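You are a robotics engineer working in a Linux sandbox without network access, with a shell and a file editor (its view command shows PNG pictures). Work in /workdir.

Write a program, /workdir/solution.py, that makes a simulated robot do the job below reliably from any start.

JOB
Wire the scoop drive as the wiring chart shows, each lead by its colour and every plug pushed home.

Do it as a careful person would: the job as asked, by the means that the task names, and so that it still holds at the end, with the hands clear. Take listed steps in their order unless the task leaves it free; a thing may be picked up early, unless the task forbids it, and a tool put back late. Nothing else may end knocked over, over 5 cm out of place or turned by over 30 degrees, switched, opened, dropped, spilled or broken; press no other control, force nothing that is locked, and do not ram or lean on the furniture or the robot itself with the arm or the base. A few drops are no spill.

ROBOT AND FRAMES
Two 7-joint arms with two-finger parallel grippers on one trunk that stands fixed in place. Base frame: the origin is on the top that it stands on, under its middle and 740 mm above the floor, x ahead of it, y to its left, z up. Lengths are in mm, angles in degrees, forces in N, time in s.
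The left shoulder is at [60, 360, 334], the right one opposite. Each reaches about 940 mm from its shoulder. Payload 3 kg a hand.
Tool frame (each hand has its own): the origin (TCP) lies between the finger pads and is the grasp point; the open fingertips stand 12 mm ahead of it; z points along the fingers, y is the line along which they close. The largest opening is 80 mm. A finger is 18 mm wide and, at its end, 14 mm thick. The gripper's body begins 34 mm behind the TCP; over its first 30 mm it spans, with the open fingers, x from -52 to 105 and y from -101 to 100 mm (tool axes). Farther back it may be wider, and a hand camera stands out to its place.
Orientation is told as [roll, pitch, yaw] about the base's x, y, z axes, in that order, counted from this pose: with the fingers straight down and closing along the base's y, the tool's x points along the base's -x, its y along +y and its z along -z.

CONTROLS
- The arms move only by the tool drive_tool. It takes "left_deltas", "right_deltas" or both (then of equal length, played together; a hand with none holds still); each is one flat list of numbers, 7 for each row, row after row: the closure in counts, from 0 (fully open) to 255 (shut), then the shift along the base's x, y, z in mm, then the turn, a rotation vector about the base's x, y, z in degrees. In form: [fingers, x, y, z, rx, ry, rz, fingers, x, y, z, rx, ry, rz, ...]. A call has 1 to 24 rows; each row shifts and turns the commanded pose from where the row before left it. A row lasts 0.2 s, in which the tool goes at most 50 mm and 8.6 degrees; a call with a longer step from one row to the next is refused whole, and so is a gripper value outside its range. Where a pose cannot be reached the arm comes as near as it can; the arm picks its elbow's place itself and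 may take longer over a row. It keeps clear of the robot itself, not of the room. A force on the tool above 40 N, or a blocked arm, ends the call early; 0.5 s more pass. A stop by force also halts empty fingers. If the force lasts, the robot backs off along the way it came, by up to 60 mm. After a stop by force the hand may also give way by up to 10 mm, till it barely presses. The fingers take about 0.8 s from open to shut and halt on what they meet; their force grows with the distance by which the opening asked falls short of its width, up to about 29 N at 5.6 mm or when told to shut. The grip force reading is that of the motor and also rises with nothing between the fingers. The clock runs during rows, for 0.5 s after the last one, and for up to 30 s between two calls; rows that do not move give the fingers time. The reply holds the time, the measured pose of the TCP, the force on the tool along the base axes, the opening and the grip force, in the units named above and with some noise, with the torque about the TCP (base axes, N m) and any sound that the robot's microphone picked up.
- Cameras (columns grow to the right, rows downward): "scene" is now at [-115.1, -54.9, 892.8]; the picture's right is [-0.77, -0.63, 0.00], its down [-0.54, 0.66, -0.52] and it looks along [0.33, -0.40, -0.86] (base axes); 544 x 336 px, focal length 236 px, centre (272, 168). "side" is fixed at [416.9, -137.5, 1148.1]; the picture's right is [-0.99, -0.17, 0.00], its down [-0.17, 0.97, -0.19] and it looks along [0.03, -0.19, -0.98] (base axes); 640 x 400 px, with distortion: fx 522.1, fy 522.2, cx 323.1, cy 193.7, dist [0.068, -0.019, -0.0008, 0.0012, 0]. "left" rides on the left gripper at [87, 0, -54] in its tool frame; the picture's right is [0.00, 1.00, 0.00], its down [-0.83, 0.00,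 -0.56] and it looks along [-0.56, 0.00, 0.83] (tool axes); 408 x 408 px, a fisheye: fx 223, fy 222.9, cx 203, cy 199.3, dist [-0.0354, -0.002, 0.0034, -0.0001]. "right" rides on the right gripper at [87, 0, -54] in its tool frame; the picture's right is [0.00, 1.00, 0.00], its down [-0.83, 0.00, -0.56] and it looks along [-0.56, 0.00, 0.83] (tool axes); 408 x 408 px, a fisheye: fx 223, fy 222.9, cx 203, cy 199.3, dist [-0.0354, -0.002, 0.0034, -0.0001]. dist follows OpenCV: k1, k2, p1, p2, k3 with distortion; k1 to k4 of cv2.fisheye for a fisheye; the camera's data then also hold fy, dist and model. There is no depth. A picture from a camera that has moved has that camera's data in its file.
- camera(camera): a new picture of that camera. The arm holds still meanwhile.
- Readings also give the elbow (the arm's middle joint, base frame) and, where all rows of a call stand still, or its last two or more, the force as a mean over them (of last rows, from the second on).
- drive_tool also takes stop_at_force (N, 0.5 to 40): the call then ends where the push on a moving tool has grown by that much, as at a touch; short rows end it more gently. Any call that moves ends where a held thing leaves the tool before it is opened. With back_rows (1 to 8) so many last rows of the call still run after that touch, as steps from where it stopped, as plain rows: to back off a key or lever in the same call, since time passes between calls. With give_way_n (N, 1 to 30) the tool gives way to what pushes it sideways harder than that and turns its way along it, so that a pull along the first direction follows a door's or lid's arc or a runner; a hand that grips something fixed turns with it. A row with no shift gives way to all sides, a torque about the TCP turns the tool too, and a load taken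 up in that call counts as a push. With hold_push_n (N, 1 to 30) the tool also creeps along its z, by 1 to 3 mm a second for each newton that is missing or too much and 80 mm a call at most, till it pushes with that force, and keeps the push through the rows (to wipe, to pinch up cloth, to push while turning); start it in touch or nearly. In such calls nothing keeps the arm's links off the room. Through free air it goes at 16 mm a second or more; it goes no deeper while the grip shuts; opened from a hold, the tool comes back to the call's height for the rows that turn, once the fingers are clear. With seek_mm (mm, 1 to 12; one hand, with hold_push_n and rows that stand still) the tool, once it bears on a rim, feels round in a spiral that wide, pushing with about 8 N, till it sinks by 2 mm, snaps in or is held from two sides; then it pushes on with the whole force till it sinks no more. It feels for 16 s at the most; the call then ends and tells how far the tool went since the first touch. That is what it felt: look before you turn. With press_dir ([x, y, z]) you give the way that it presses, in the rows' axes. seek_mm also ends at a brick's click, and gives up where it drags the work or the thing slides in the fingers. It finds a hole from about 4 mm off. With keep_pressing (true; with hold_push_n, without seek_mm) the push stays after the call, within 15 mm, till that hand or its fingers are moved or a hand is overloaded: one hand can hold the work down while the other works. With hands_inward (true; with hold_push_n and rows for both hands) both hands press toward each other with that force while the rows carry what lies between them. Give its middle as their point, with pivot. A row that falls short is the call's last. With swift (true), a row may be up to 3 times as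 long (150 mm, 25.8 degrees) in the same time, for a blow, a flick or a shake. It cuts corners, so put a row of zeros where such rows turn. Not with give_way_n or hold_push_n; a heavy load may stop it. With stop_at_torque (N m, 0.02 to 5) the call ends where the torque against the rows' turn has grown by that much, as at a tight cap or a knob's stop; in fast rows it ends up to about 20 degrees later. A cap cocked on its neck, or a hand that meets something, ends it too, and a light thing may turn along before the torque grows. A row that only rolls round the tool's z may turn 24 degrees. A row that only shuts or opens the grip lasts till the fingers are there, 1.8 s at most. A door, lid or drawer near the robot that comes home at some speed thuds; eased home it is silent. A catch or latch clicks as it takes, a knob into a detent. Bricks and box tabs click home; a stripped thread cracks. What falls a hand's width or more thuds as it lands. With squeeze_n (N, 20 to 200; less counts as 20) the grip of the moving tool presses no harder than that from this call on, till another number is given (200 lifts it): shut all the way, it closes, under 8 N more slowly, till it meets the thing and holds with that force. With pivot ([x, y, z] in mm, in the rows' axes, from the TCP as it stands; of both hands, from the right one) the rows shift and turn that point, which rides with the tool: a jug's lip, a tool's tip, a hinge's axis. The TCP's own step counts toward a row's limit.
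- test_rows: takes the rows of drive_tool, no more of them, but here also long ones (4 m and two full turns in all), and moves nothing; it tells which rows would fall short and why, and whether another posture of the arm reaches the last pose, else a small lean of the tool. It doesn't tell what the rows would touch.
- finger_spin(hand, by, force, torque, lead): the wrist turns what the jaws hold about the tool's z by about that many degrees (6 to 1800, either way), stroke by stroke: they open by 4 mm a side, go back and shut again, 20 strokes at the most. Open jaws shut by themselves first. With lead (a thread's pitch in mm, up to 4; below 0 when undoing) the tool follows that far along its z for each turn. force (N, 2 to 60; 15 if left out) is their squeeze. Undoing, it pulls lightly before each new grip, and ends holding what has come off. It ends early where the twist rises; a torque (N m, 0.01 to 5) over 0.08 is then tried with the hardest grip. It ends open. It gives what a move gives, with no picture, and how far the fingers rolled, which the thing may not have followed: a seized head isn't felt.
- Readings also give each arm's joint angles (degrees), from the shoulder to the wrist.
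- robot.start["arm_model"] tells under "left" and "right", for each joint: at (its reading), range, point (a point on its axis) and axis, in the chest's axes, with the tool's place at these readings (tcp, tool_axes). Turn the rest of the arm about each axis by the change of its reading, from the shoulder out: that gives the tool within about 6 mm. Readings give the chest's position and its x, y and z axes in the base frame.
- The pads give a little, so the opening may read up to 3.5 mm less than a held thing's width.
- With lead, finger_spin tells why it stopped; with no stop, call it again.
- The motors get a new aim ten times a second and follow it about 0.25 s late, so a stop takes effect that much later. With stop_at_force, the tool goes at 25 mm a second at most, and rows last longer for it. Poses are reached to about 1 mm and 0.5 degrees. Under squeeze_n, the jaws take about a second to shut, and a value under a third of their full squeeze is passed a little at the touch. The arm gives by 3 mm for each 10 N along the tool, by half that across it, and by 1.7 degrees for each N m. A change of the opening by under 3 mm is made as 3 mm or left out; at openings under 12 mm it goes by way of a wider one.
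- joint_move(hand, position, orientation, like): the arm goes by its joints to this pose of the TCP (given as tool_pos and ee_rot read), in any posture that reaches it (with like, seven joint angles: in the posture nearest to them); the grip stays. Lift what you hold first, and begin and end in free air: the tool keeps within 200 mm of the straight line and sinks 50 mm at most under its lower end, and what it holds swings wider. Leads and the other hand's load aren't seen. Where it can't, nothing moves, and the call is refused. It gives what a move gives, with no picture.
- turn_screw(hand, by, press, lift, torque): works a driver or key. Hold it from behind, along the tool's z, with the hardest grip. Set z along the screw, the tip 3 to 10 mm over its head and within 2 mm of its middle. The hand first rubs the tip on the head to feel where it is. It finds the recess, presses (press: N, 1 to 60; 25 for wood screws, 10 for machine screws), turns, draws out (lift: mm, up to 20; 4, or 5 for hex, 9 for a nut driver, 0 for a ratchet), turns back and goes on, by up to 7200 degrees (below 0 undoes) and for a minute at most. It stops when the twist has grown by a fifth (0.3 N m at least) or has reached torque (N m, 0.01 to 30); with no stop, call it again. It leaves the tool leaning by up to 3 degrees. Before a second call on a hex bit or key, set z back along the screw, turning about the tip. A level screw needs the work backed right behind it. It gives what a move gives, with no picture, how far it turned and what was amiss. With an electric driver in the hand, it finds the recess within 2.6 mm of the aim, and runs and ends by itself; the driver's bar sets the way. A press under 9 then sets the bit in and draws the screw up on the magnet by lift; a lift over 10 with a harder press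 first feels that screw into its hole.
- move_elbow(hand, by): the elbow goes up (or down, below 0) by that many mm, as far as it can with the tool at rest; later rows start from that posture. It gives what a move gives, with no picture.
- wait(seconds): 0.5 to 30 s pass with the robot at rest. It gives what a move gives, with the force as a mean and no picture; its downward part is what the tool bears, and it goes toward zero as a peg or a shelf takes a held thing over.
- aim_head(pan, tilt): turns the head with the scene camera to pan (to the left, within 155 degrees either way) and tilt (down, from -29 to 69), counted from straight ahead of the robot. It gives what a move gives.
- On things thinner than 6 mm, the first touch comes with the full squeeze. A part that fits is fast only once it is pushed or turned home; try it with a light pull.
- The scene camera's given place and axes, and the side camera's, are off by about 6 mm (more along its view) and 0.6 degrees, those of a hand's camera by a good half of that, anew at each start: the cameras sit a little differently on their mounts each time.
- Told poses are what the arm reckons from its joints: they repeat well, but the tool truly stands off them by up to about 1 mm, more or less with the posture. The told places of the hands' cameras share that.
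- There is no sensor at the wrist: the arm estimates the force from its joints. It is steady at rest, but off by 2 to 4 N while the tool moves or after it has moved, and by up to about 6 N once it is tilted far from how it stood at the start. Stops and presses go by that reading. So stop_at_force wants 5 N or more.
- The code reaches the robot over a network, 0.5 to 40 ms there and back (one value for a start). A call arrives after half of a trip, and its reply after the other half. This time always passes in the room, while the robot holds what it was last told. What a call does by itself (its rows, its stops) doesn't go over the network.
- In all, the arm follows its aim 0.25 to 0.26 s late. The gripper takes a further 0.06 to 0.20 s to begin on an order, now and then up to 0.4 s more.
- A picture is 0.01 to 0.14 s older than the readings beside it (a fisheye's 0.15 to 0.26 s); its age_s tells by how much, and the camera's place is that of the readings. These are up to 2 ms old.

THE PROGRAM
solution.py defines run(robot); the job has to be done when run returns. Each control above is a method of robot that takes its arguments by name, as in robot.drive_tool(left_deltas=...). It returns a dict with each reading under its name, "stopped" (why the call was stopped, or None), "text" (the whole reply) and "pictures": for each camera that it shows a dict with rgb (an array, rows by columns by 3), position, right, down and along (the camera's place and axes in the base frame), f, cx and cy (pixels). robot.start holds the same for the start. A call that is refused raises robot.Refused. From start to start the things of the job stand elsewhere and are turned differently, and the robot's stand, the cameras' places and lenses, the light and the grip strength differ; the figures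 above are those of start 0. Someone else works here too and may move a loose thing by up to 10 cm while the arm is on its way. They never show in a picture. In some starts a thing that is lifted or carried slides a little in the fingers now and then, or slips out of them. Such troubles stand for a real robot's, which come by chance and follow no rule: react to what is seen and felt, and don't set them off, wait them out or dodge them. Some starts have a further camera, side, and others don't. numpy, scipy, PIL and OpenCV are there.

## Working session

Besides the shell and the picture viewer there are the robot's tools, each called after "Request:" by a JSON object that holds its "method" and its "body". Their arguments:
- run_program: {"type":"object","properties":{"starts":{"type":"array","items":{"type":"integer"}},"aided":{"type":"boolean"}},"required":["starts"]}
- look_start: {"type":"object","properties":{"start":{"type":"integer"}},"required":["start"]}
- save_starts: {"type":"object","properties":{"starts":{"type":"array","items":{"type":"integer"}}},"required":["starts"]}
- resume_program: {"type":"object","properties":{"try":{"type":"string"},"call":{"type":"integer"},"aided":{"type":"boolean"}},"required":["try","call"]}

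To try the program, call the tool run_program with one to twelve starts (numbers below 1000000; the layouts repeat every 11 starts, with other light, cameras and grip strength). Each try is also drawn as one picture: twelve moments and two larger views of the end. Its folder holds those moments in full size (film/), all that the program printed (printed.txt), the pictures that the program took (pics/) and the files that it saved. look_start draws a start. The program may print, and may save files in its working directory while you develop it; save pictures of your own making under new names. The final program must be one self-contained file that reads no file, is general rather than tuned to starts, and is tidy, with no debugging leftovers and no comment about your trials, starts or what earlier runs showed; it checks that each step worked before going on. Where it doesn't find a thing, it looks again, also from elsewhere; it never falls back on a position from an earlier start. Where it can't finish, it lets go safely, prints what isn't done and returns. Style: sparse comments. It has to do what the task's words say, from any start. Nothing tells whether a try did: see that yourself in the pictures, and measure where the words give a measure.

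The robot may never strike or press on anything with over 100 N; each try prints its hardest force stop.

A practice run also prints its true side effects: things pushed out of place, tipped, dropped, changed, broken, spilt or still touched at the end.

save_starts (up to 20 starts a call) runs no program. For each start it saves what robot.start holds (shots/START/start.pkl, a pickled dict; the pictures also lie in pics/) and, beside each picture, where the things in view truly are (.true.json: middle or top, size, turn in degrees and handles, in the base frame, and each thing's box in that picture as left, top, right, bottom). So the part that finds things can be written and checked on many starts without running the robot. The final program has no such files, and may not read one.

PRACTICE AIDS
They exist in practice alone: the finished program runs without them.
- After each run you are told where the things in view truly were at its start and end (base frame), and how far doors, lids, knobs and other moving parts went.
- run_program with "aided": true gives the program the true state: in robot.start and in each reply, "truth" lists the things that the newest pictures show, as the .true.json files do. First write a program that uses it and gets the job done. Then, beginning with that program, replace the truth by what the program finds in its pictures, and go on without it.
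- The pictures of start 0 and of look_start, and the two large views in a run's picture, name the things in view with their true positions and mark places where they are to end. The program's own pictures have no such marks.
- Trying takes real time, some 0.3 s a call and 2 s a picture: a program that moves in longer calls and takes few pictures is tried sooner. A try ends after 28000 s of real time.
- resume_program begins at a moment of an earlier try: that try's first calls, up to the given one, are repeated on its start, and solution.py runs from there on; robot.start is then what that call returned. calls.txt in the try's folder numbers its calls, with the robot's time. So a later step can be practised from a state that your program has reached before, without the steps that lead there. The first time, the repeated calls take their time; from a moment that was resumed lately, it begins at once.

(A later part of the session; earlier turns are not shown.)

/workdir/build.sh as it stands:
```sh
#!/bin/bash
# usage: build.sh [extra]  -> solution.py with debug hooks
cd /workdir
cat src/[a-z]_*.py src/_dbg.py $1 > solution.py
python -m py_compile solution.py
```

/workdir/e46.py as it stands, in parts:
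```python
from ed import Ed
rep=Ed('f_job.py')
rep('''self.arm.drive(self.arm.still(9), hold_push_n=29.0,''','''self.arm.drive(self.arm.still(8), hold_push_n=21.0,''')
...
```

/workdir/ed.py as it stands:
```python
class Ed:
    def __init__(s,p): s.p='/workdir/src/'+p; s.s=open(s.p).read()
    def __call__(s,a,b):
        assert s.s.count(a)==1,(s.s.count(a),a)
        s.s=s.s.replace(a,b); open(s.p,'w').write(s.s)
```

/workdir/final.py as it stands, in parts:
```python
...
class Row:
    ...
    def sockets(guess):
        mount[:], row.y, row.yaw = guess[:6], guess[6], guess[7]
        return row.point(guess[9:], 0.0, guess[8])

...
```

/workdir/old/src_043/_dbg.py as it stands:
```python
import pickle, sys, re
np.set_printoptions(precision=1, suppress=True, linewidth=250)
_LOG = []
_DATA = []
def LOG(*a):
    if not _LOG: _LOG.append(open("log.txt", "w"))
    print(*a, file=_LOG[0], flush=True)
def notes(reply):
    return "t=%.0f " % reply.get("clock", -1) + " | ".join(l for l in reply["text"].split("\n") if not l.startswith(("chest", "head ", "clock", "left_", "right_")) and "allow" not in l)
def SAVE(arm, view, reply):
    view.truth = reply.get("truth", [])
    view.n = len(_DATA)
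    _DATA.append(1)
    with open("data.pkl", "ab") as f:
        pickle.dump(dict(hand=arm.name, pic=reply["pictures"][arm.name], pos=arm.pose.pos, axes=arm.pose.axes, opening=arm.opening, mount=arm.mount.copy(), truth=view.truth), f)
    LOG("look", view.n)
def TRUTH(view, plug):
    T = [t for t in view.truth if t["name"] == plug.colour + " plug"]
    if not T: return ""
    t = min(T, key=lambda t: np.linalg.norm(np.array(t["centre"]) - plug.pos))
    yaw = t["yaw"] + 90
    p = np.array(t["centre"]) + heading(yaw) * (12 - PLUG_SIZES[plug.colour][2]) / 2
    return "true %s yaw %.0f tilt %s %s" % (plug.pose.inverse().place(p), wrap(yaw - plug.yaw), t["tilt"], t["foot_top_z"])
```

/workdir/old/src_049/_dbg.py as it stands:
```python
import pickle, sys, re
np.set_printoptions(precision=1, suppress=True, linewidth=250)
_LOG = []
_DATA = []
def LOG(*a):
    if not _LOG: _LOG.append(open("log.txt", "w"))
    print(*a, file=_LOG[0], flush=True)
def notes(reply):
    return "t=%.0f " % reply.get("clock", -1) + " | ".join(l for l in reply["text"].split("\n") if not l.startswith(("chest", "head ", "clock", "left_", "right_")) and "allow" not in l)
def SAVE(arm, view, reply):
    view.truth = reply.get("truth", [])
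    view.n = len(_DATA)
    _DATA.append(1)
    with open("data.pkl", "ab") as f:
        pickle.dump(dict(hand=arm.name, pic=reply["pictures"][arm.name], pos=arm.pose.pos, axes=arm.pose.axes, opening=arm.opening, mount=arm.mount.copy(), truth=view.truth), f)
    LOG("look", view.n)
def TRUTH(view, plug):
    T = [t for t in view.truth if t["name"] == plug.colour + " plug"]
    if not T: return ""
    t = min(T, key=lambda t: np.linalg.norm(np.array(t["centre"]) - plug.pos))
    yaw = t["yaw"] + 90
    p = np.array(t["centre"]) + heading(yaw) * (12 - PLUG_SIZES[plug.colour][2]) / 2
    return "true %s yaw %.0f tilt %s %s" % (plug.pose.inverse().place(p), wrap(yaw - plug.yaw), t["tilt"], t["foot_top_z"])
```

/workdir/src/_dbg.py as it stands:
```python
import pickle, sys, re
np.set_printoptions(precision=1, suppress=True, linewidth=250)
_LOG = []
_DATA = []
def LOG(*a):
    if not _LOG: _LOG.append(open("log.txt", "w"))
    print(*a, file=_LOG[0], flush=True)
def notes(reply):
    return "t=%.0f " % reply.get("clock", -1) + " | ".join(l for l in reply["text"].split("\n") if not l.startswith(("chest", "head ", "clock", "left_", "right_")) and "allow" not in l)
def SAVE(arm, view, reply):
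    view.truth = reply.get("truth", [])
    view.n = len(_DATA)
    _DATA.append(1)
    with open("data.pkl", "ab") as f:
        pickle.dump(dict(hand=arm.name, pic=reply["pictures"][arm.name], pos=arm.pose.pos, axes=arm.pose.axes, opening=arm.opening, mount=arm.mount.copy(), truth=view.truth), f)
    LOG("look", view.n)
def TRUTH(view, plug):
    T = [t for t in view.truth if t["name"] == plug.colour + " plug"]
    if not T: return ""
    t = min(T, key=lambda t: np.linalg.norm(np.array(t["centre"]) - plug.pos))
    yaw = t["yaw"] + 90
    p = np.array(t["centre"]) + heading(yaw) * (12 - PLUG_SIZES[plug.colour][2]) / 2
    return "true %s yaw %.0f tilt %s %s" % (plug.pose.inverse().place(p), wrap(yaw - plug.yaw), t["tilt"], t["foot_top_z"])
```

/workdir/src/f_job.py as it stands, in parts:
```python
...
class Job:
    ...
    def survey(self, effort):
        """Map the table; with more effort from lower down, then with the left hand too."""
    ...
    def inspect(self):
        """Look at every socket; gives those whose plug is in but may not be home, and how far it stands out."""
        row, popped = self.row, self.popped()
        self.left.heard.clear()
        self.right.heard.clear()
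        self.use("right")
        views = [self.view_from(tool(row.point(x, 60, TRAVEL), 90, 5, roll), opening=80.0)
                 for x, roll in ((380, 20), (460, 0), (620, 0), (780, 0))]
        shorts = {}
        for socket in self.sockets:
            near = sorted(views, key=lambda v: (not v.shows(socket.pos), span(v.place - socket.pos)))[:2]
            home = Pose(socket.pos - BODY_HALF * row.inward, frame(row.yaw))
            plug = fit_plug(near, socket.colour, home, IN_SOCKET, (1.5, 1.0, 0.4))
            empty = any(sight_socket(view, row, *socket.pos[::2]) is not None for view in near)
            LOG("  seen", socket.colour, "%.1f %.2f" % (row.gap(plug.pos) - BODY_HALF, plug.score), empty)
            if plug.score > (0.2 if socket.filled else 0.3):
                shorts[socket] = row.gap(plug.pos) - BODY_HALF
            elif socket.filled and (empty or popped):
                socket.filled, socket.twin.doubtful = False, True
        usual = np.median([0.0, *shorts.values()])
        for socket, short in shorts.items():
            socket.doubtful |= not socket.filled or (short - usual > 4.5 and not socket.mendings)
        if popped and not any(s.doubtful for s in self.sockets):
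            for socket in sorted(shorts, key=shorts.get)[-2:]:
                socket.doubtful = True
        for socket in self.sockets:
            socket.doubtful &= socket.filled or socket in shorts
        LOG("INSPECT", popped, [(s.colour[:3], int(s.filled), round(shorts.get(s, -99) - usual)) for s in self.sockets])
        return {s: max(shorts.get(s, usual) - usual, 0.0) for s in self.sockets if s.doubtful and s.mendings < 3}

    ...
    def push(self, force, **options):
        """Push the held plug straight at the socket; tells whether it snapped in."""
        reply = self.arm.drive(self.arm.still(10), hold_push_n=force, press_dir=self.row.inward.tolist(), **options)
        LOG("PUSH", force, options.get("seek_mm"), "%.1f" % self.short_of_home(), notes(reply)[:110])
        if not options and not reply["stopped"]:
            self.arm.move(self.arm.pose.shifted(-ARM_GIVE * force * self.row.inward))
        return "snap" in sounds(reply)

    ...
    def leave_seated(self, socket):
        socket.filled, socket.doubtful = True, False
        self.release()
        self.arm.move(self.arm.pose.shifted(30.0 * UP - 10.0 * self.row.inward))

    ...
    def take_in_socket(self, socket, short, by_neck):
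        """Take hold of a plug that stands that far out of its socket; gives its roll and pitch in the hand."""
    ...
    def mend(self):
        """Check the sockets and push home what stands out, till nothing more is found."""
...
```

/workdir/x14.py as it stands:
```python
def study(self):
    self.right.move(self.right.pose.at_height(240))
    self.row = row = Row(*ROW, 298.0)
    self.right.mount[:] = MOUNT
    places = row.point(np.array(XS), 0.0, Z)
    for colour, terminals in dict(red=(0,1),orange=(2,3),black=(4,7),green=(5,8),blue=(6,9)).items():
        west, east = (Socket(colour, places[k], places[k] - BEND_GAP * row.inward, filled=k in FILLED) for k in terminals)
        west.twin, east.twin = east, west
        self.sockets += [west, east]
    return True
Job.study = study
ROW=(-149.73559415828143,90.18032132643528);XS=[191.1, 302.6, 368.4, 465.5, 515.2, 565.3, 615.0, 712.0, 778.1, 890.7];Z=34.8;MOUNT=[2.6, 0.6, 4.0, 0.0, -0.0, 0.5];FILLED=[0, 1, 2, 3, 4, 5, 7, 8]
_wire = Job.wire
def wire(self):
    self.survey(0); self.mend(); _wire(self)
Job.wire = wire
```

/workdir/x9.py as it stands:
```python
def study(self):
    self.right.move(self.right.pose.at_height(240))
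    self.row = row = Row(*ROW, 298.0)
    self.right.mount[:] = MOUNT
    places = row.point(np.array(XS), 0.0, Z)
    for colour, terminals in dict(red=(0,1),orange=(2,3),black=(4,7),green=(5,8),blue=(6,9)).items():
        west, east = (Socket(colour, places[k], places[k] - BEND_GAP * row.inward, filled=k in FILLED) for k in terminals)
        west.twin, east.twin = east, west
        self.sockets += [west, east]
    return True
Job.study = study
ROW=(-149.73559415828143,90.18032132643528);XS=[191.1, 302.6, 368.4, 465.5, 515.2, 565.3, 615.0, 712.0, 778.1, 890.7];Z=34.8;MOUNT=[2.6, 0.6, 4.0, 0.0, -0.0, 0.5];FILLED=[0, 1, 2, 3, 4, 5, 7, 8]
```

```bash
cd /workdir; ./lg.sh runs/051_start199 | head -20; n=$(grep -n "RESEAT" runs/051_start199/log.txt | head -1 | cut -d: -f1); sed -n "$((n-14)),+60p" runs/051_start199/log.txt | cut -c1-260
```

```text
== runs/051_start199
INSPECT False [1:1 1:-2 1:1 1:0 0:-101 0:-101 1:0 1:0 0:5 0:-101]
RESEAT blue 615.0 4.7000000000000055 |neck |k |p2.5+
INSPECT False [1:-1 1:-2 1:0 1:0 0:-101 0:-101 1:0 1:0 0:-101 1:0]
relocate black (793,82,30) rightC s712 via (853,180,-21) v-41 |c 0.93 L2.4
SETBACK something is in the fingers way [741.9 -261.8 22.9] 20.0 [23. 49. -15. 99. 35. 26. -47.]
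relocate black (793,82,31) rightRC s712 via (853,180,338) v-45 |c 0.89 L2.3
SETBACK something is in the fingers way [746.1 -259.1 20.7] 20.0 [17. 57. -10. 76. 5. 59. -204.]
insert blue (539,213,-175) s615 via (539,213,185) v29 |c 0.78 L2.3 |p-0.3+
relocate black (793,82,31) rightC s712 via (817,192,-25) v-86 |c 0.89 L2.9 |rim
INSPECT True [1:0 1:-2 1:0 1:2 0:-101 0:-101 1:-1 0:-101 1:0 0:-101]
RESEAT green 565.0 0.0 |p-0.6 NO |p-0.6+
RESEAT blue 615.0 0.4999999999999183 |p-2.9 NO |p-2.6+
INSPECT False [1:0 1:-1 1:1 1:1 0:-100 0:-100 1:1 0:-100 1:0 0:-100]
relocate green (848,104,34) s778 via (805,228,-14) v-5 |c 0.77 L9.0
insert green (805,229,-2) s778 via (805,229,-2) v39 |c 0.78 L2.6 |p-0.7+
insert black (820,186,-16) s712 via (820,186,-16) v9 -> (497,47,142) |c 0.92 L0.8 |p0.0+
relocate black (492,49,128) rightC s515 via (456,144,171) v-22 |c 0.93 L3.0
insert black (456,145,171) s515 via (456,145,171) v39 |c 0.84 L2.2 |rim |p-1.1+
relocate blue (695,103,90) rightC s891 via (625,149,90) v-120 |c 0.92 L9.2
look 4
right 6 {} [ 779.9 -209.3  110. ] [-0.1, -4.9, 90.0] 79.7 [-1.3, -0.9, 0.0] [ 22.  49. -15.  79.  20.  53. -90.] None t=659 stops so far: 2, the hardest at 40 N
look 5
  seen red 2.6 0.63 False
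  seen red 0.0 0.43 False
  seen orange 2.5 0.48 False
  seen orange 1.9 0.58 False
  seen black 3.0 0.19 True
  seen black 5.4 0.19 True
  seen green 1.9 0.40 False
  seen green 1.9 0.62 False
  seen blue 6.6 0.51 False
  seen blue 1.6 0.07 True
INSPECT False [('red', 1, 1), ('red', 1, -2), ('ora', 1, 1), ('ora', 1, 0), ('bla', 0, -101), ('bla', 0, -101), ('gre', 1, 0), ('gre', 1, 0), ('blu', 0, 5), ('blu', 0, -101)]
RESEAT blue 615.0 4.7000000000000055
test [ 613.3 -192.1   40.4] every row is in reach
right 12 {} [ 612.5 -192.2   60.8] [-18.2, -9.6, 93.2] 30.0 [0.1, 2.2, -1.1] [  17.   30.    5.  129.   44.    1. -114.] None t=666 stops so far: 2, the hardest at 40 N
right 1 {'stop_at_force': 12} [ 613.9 -191.9   40.8] [-18.2, -9.6, 93.2] 30.0 [-1.9, 0.7, 1.5] [  14.   34.    8.  127.   44.   -2. -116.] None t=667 stops so far: 2, the hardest at 40 N
right 5 {} [ 613.7 -194.2   40.3] [-18.1, -9.5, 93.1] 6.4 [-1.6, -3.4, 0.6] [  14.   34.    8.  128.   44.   -2. -116.] None t=669 stops so far: 2, the hardest at 40 N
right 5 {} [ 613.7 -194.2   40.3] [-18.1, -9.5, 93.1] 6.4 [-1.6, -3.4, 0.6] [  14.   34.    8.  128.   44.   -2. -116.] None t=671 stops so far: 2, the hardest at 40 N
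right 6 {} [ 614.3 -224.    40.3] [-18.2, -9.6, 93.3] 6.4 [-0.2, 1.0, -0.4] [   7.   33.   12.  129.   44.   -2. -120.] None t=672 stops so far: 2, the hardest at 40 N
right 1 {} [ 614.1 -226.4   40. ] [-17.9, -9.2, 93.2] 6.4 [-1.3, -0.7, 0.6] [   8.   33.   10.  129.   43.   -2. -119.] None t=673 stops so far: 2, the hardest at 40 N
look 6
right 18 {} [ 888.9 -225.9   40.7] [-18.4, -9.6, 93.4] 6.4 [-1.0, -1.0, -0.4] [ 13.  72.  -8.  52.  24.  38. -96.] None t=678 stops so far: 2, the hardest at 40 N
look 7
NECK [ 615.  -149.4   34.8] [ 614.7 -149.4   35.8] [ 890.  -148.5   36.1] [ 890.4 -148.5   35.1]
right 4 {} [ 888.9 -203.4   40.5] [-18.4, -9.6, 93.4] 6.4 [-0.2, 0.5, -0.9] [ 14.  73.  -9.  50.  23.  39. -94.] None t=679 stops so far: 2, the hardest at 40 N
right 5 {'stop_at_force': 7} [ 888.4 -196.2   40.8] [-18.4, -9.5, 93.3] 6.3 [-1.1, 1.7, -1.9] [ 15.  74.  -9.  50.  22.  39. -93.] stopped in row 5 (right hand): the force on the tool changed by as much as was asked; the commanded pose now lies on the row's li
PECK [-0.6 -9.6  0.4]
right 10 {'hold_push_n': 24.0, 'press_dir': [-0.003147195662423942, 0.9999950475674679, 0.0]} [ 889.6 -189.    40.2] [-18.2, -8.8, 92.8] 6.3 [-2.5, -24.5, 1.6] [ 16.  75.  -9.  47.  21.  40. -91.] None t=683 heard: snap | stops so far: 2, the hardest at 40 N
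PUSH 24.0 None 2.5 t=683 heard: snap | stops so far: 2, the hardest at 40 N
right 1 {} [ 889.3 -189.    40.2] [-18.4, -8.9, 92.9] 6.3 [2.0, -13.5, 0.6] [ 16.  74.  -9.  48.  21.  40. -91.] None t=684 stops so far: 2, the hardest at 40 N
right 3 {} [ 889.2 -189.1   40.1] [-18.4, -8.9, 92.9] 15.3 [1.4, -1.6, 2.0] [ 16.  74.  -9.  48.  21.  40. -91.] None t=686 stops so far: 2, the hardest at 40 N
right 1 {} [ 888.1 -190.6   70. ] [-18.2, -9.4, 93.2] 15.3 [-1.4, -0.8, -0.8] [ 15.  70.  -9.  52.  21.  40. -92.] None t=688 stops so far: 2, the hardest at 40 N
right 1 {} [ 889.2 -191.1  111.4] [-18.2, -9.4, 93.2] 15.3 [-1.1, 1.7, -2.4] [ 16.  65.  -9.  55.  20.  42. -91.] None t=689 stops so far: 2, the hardest at 40 N
right 14 {} [ 380.3 -210.2  109.4] [20.1, -4.7, 88.2] 80.0 [0.3, 0.9, -1.8] [ 30.   2.  -9. 153.  18.  43. -83.] None t=692 stops so far: 2, the hardest at 40 N
look 8
right 5 {} [ 460.  -210.   110.4] [0.2, -5.0, 90.3] 80.0 [-2.1, -0.2, -0.3] [ 30.   6.  -8. 152.  16.  21. -84.] None t=694 stops so far: 2, the hardest at 40 N
look 9
right 6 {} [ 620.  -208.7  110.4] [-0.3, -4.9, 89.9] 80.0 [0.0, -0.2, 0.0] [ 26.  25. -11. 122.  17.  34. -88.] None t=696 stops so far: 2, the hardest at 40 N
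look 10
right 6 {} [ 779.7 -209.3  109.3] [-0.1, -5.2, 89.9] 80.0 [-0.6, 0.0, -0.6] [ 19.  48. -11.  80.  17.  52. -88.] None t=698 stops so far: 2, the hardest at 40 N
look 11
  seen red 0.4 0.62 False
  seen red 0.0 0.43 False
  seen orange 2.1 0.45 False
  seen orange 1.5 0.58 False
  seen black 3.0 0.18 True
  seen black 4.9 0.20 True
  seen green 2.0 0.44 False
  seen green 2.1 0.62 False
  seen blue 2.5 0.07 True
  seen blue 2.1 0.47 False
INSPECT False [('red', 1, -1), ('red', 1, -2), ('ora', 1, 0), ('ora', 1, 0), ('bla', 0, -101), ('bla', 0, -101), ('gre', 1, 0), ('gre', 1, 0), ('blu', 0, -101), ('blu', 1, 0)]
right 6 {} [ 740.5 -318.5  240.7] [5.2, 10.1, 90.8] 0.0 [-0.6, -0.6, -0.5] [ 21.  33. -20.  86.   1.  68. -87.] None t=702 stops so far: 2, the hardest at 40 N
look 12
right 9 {} [ 430.6 -319.7  239.7] [10.0, 9.7, 91.9] 0.0 [-0.5, -1.0, 1.5] [ 29. -17. -20. 149. -16.  60. -70.] None t=705 stops so far: 2, the hardest at 40 N
look 13
   black [('rel', 793.0, -41), ('rak', 793.0, -143)]
   blue [('ins', 539.0, 29), ('rel', 539.0, -37), ('rel', 539.0, -39), ('rel', 539.0, -45), ('rel', 539.0, -66), ('rel', 539.0, -68), ('rak', 539.0, 11)]
MOVE relocate black (793,82,30) rightC s712 via (853,180,-21) v-41 None
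```

View /workdir/runs/051_start199/film.png

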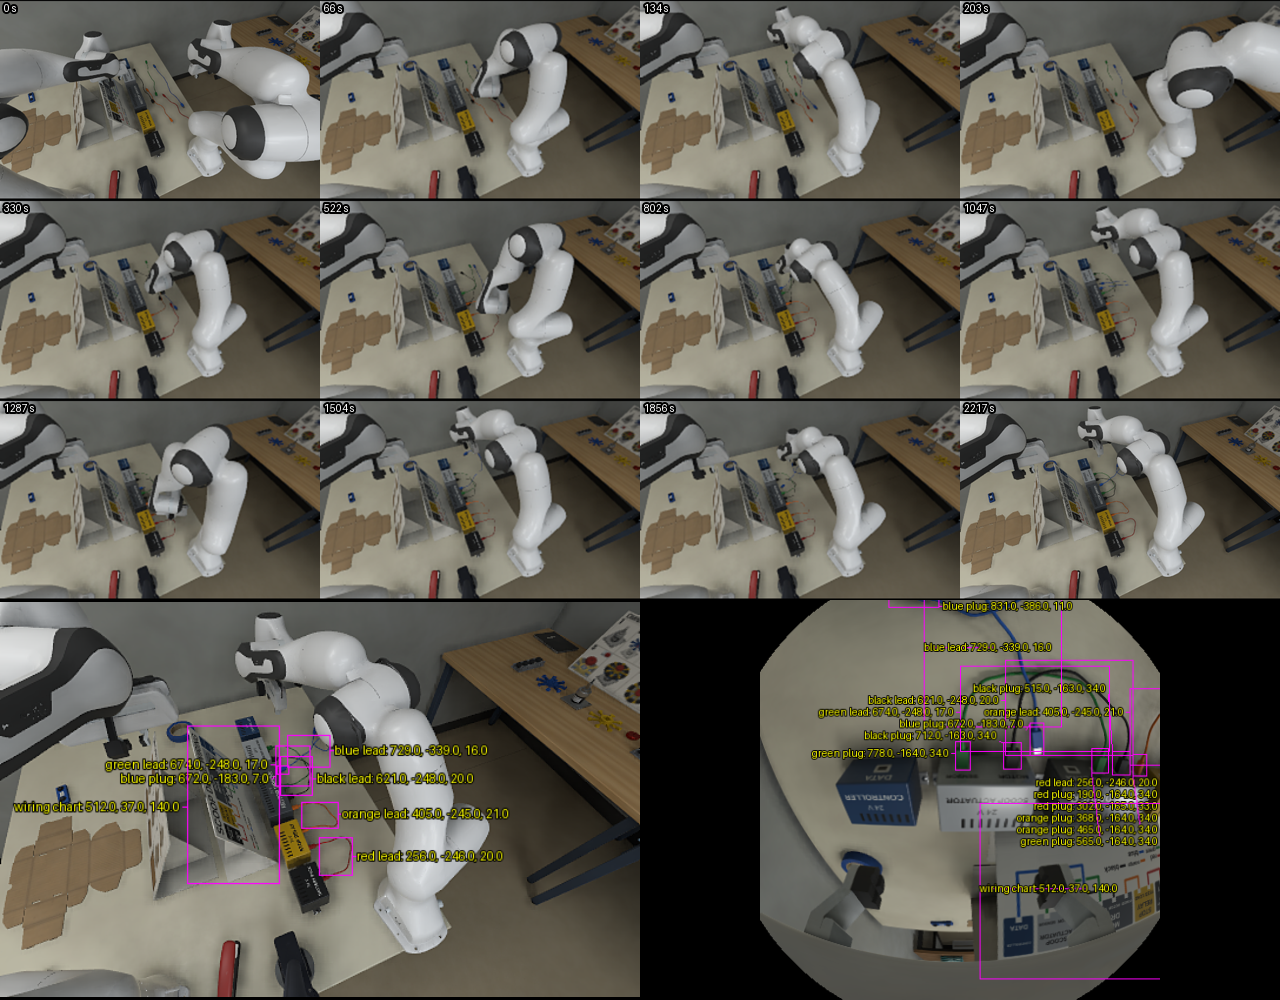

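```bash
cd /workdir; ./lg.sh runs/051_start199 | sed -n 20,60p; echo; grep -l "INSPECT True" runs/0[234]*/log.txt | wc -l; ls -d runs/0{29,34,40,41,42,43,49}_* | wc -l;  grep -l "INSPECT True" runs/0{29,34,40,41,42,43,49}_*/log.txt
```

```text
relocate blue (695,103,90) rightC s891 via (625,149,90) v-120 |c 0.92 L9.2
relocate blue (680,48,76) rightC s891 via (312,120,160) v-95 |c 0.98 L3.4
SETBACK something is in the fingers way [665.1 -254.1 20.5] 20.0 [2. 40. 8. 113. 16. 24. -83.]
relocate blue (682,47,80) rightC s891 via (312,120,160) v-136 |c 0.96 L4.9
insert blue (310,117,156) s891 via (310,117,156) v-45 |c 0.50 L5.5
SETBACK the socket is out of reach [614.5 -255.8 110. ] 15.3 [28. 24. -18. 124. 34. 36. -108.]
INSPECT False [1:0 1:1 1:1 1:0 1:0 1:1 1:0 1:0 1:0 0:-101]
insert blue (307,124,159) s891 via (307,124,159) v-77 |c 0.64 L6.9
SETBACK the socket is out of reach [616.8 -256.7 109.1] 15.2 [16. 23. -7. 124. 26. 34. -102.]
INSPECT False [1:-1 1:2 1:1 1:0 1:0 1:1 1:0 1:0 1:0 0:-101]
relocate blue (304,122,162) rightC s891 via (865,240,-15) v-125 |c 0.97 L8.1
SETBACK something is in the fingers way [356.7 -299.3 26. ] 20.0 [45. 15. -26. 161. 51. 20. -181.]
relocate blue (304,122,162) rightC s891 via (865,240,-15) v-166 |c 0.99 L8.3
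insert blue (848,239,2) s891 via (848,239,2) v99 |c 0.80 L1.7
SETBACK the socket is out of reach [614.5 -255.8 109.9] 15.1 [16. 23. -6. 124. 26. 34. -102.]
INSPECT False [1:-1 1:2 1:1 1:0 1:-1 1:1 1:0 1:0 1:0 0:-101]
insert blue (315,124,157) s891 via (315,124,157) v-74 |c 0.66 L4.9 |rim
SETBACK the socket is out of reach [616.7 -256.4 110.3] 15.3 [15. 23. -6. 124. 26. 34. -103.]
INSPECT False [1:0 1:2 1:1 1:0 1:-1 1:1 1:0 1:0 1:0 0:-101]
relocate blue (306,123,160) rightC s891 via (865,240,-15) v-168 |c 1.00 L7.9
insert blue (849,240,1) s891 via (849,240,1) v89 |c 0.80 L1.7
SETBACK the socket is out of reach [615.1 -254.9 110.6] 15.1 [15. 23. -6. 125. 26. 33. -102.]
INSPECT False [1:0 1:3 1:1 1:0 1:0 1:1 1:0 1:0 1:1 0:-101]
relocate blue (315,123,159) rightC s891 via (865,240,-15) v-176 |c 1.00 L4.6 |rim
insert blue (864,232,-6) s891 via (864,232,-6) v149 |c 0.81 L1.7
SETBACK the socket is out of reach [615.5 -256.1 108.7] 15.1 [15. 23. -6. 124. 26. 34. -102.]
INSPECT False [1:1 1:2 1:1 1:0 1:-1 1:0 1:0 1:0 1:0 0:-101]
relocate blue (313,130,156) rightC s891 via (865,240,-15) v-162 |c 0.99 L4.1 |rim
relocate blue (473,22,118) rightC s891 via (312,120,160) v-97 |c 0.00 L10.6
SETBACK the plug is not where it was [500.8 -223.7 109.4] 34.0 [11. 11. 5. 142. 21. 31. -121.]
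INSPECT False [1:0 1:1 1:0 1:0 1:-1 1:0 1:0 1:0 1:-1 0:-101]
relocate blue (599,157,70) rightC s891 via (631,92,70) v-81 |c 0.96 L0.4 |rim
INSPECT True [1:0 1:2 1:1 1:0 1:-1 1:0 1:0 1:0 0:-101 0:-101]
relocate blue (596,147,5) s615 via (877,204,-35) v-97 |c 0.59 L6.6 |rim
insert blue (874,194,-24) s891 via (829,240,-24) v89 -> (575,-73,108) |c 0.66 L7.1
SETBACK the fingers did not close on the plug [873.2 -343.4 18.4] 13.2 [9. 72. -12. 53. 8. 45. 25.]
INSPECT False [1:-1 1:2 1:1 1:0 1:-1 1:0 1:0 1:0 0:-101 0:-101]
insert blue (873,196,-23) s891 via (829,240,-23) v60 -> (575,-73,108) |c 0.65 L6.2
SETBACK the fingers did not close on the plug [872.9 -346.5 16. ] 13.3 [7. 72. -10. 53. 5. 44. 27.]
INSPECT False [1:-1 1:1 1:1 1:0 1:-1 1:0 1:0 1:0 0:-101 0:-101]
insert blue (872,197,-20) s891 via (829,240,-20) v31 -> (574,-72,108) |c 0.66 L5.8

6
82
runs/041_start144/log.txt
runs/043_start156/log.txt
runs/043_start161/log.txt
runs/049_start169/log.txt
```

```bash
cd /workdir; cat > e47.py <<'E'
from ed import Ed
rep=Ed('f_job.py')
rep('''        usual = np.median([0.0, *shorts.values()])
        for socket, short in shorts.items():
''','''        usual = np.median([0.0, *shorts.values()])
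        for socket, short in shorts.items():
            if socket.twin.is_far and not socket.twin.filled and socket.twin not in shorts:
                socket.filled = False  # the far socket can only be served from this one
''')
E
python e47.py; cat x9.py > x14.py; cat >> x14.py <<'E'
def wire(self):
    self.survey(0)
    s = self.sockets[8]
    self.take_in_socket(s, 5.0, False); self.push(28.0); self.leave_seated(s)
    self.mend()
Job.wire = wire
E
./build.sh x14.py
```

```text
(no output)
```

Request:
{"method": "resume_program", "body": {"try": "049_start199", "call": 325}}

```text
start 199: the program ran to its end; ended at 722 s after 54 calls; force stops 0; side effects: none; picture: runs/052_start199/film.png
truly, at the start (base frame, mm): red lead middle [356.0, -360.0, 3.0]; red plug middle [207.0, -410.0, 7.0], turned 109.0 degrees; red plug middle [505.0, -310.0, 7.0], turned -71.0 degrees; orange lead middle [451.0, -242.0, 3.0]; orange plug middle [297.0, -274.0, 7.0], turned 102.0 degrees; orange plug middle [604.0, -211.0, 7.0], turned -78.0 degrees; black lead middle [670.0, -196.0, 3.0]; black plug middle [488.0, -211.0, 6.0], turned 95.0 degrees; black plug middle [853.0, -180.0, 6.0], turned -85.0 degrees; green lead middle [726.0, -285.0, 3.0]; green plug middle [541.0, -259.0, 6.0], turned 82.0 degrees; green plug middle [910.0, -310.0, 6.0], turned -98.0 degrees; blue lead middle [603.0, -378.0, 3.0]; blue plug middle [375.0, -398.0, 7.0], turned 95.0 degrees; blue plug middle [830.0, -358.0, 7.0], turned -85.0 degrees; wiring chart middle [512.0, 37.0, 140.0], turned 1.0 degrees
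truly, at the end (base frame, mm): red lead middle [255.0, -247.0, 26.0]; red plug middle [190.0, -164.0, 34.0], turned 0.0 degrees; red plug middle [302.0, -164.0, 35.0], turned -1.0 degrees; orange lead middle [407.0, -248.0, 23.0]; orange plug middle [368.0, -164.0, 34.0], turned 0.0 degrees; orange plug middle [465.0, -164.0, 34.0], turned 0.0 degrees; black lead middle [630.0, -262.0, 3.0]; black plug middle [477.0, -182.0, 6.0], turned 40.0 degrees; black plug middle [793.0, -231.0, 6.0], turned -59.0 degrees; green lead middle [666.0, -249.0, 20.0]; green plug middle [565.0, -164.0, 34.0], turned 0.0 degrees; green plug middle [778.0, -164.0, 34.0], turned 0.0 degrees; blue lead middle [750.0, -304.0, 10.0]; blue plug middle [534.0, -362.0, 7.0], turned 95.0 degrees; blue plug middle [890.0, -162.0, 34.0], turned 0.0 degrees; wiring chart middle [512.0, 37.0, 140.0], turned 1.0 degrees
Not done: plugs that are not home: black, black, blue
```

```bash
cd /workdir; ./lg.sh runs/052_start199; grep -E "pop|snap" runs/052_start199/log.txt | cut -c1-220
```

```text
== runs/052_start199
right 10 {'hold_push_n': 28.0, 'press_dir': [-0.003147195662423942, 0.9999950475674679, 0.0]} [ 615.  -165.    43.5] [0.1, -11.6, 89.6] 15.2 [-3.6, -27.6, 0.7] [  28.   34.   -9.  118.   36.   28. -100.] None t=661 heard
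PUSH 28.0 None -0.8 t=661 heard: snap | stops so far: 2, the hardest at 40 N
right 7 {} [ 613.5 -224.5   40.2] [-18.0, -9.6, 93.3] 6.5 [0.1, 1.4, -0.6] [   8.   33.   11.  129.   46.   -2. -122.] None t=694 heard: pop | stops so far: 2, the hardest at 40 N
right 10 {'hold_push_n': 24.0, 'press_dir': [-0.003147195662423942, 0.9999950475674679, 0.0]} [ 889.3 -188.7   39.7] [-17.8, -8.8, 92.8] 6.4 [-4.1, -22.8, -2.2] [ 16.  75. -10.  46.  22.  41. -91.] None t=704 heard: snap
PUSH 24.0 None 2.2 t=704 heard: snap | stops so far: 2, the hardest at 40 NTraceback (most recent call last):
  File "<stdin>", line 13, in <module>
IndexError: list index out of range
```

```bash
cd /workdir; ./build.sh; ./tidy.sh
```

```text
unused def relocate
unused def rake
1636 lines; long: [] []
```

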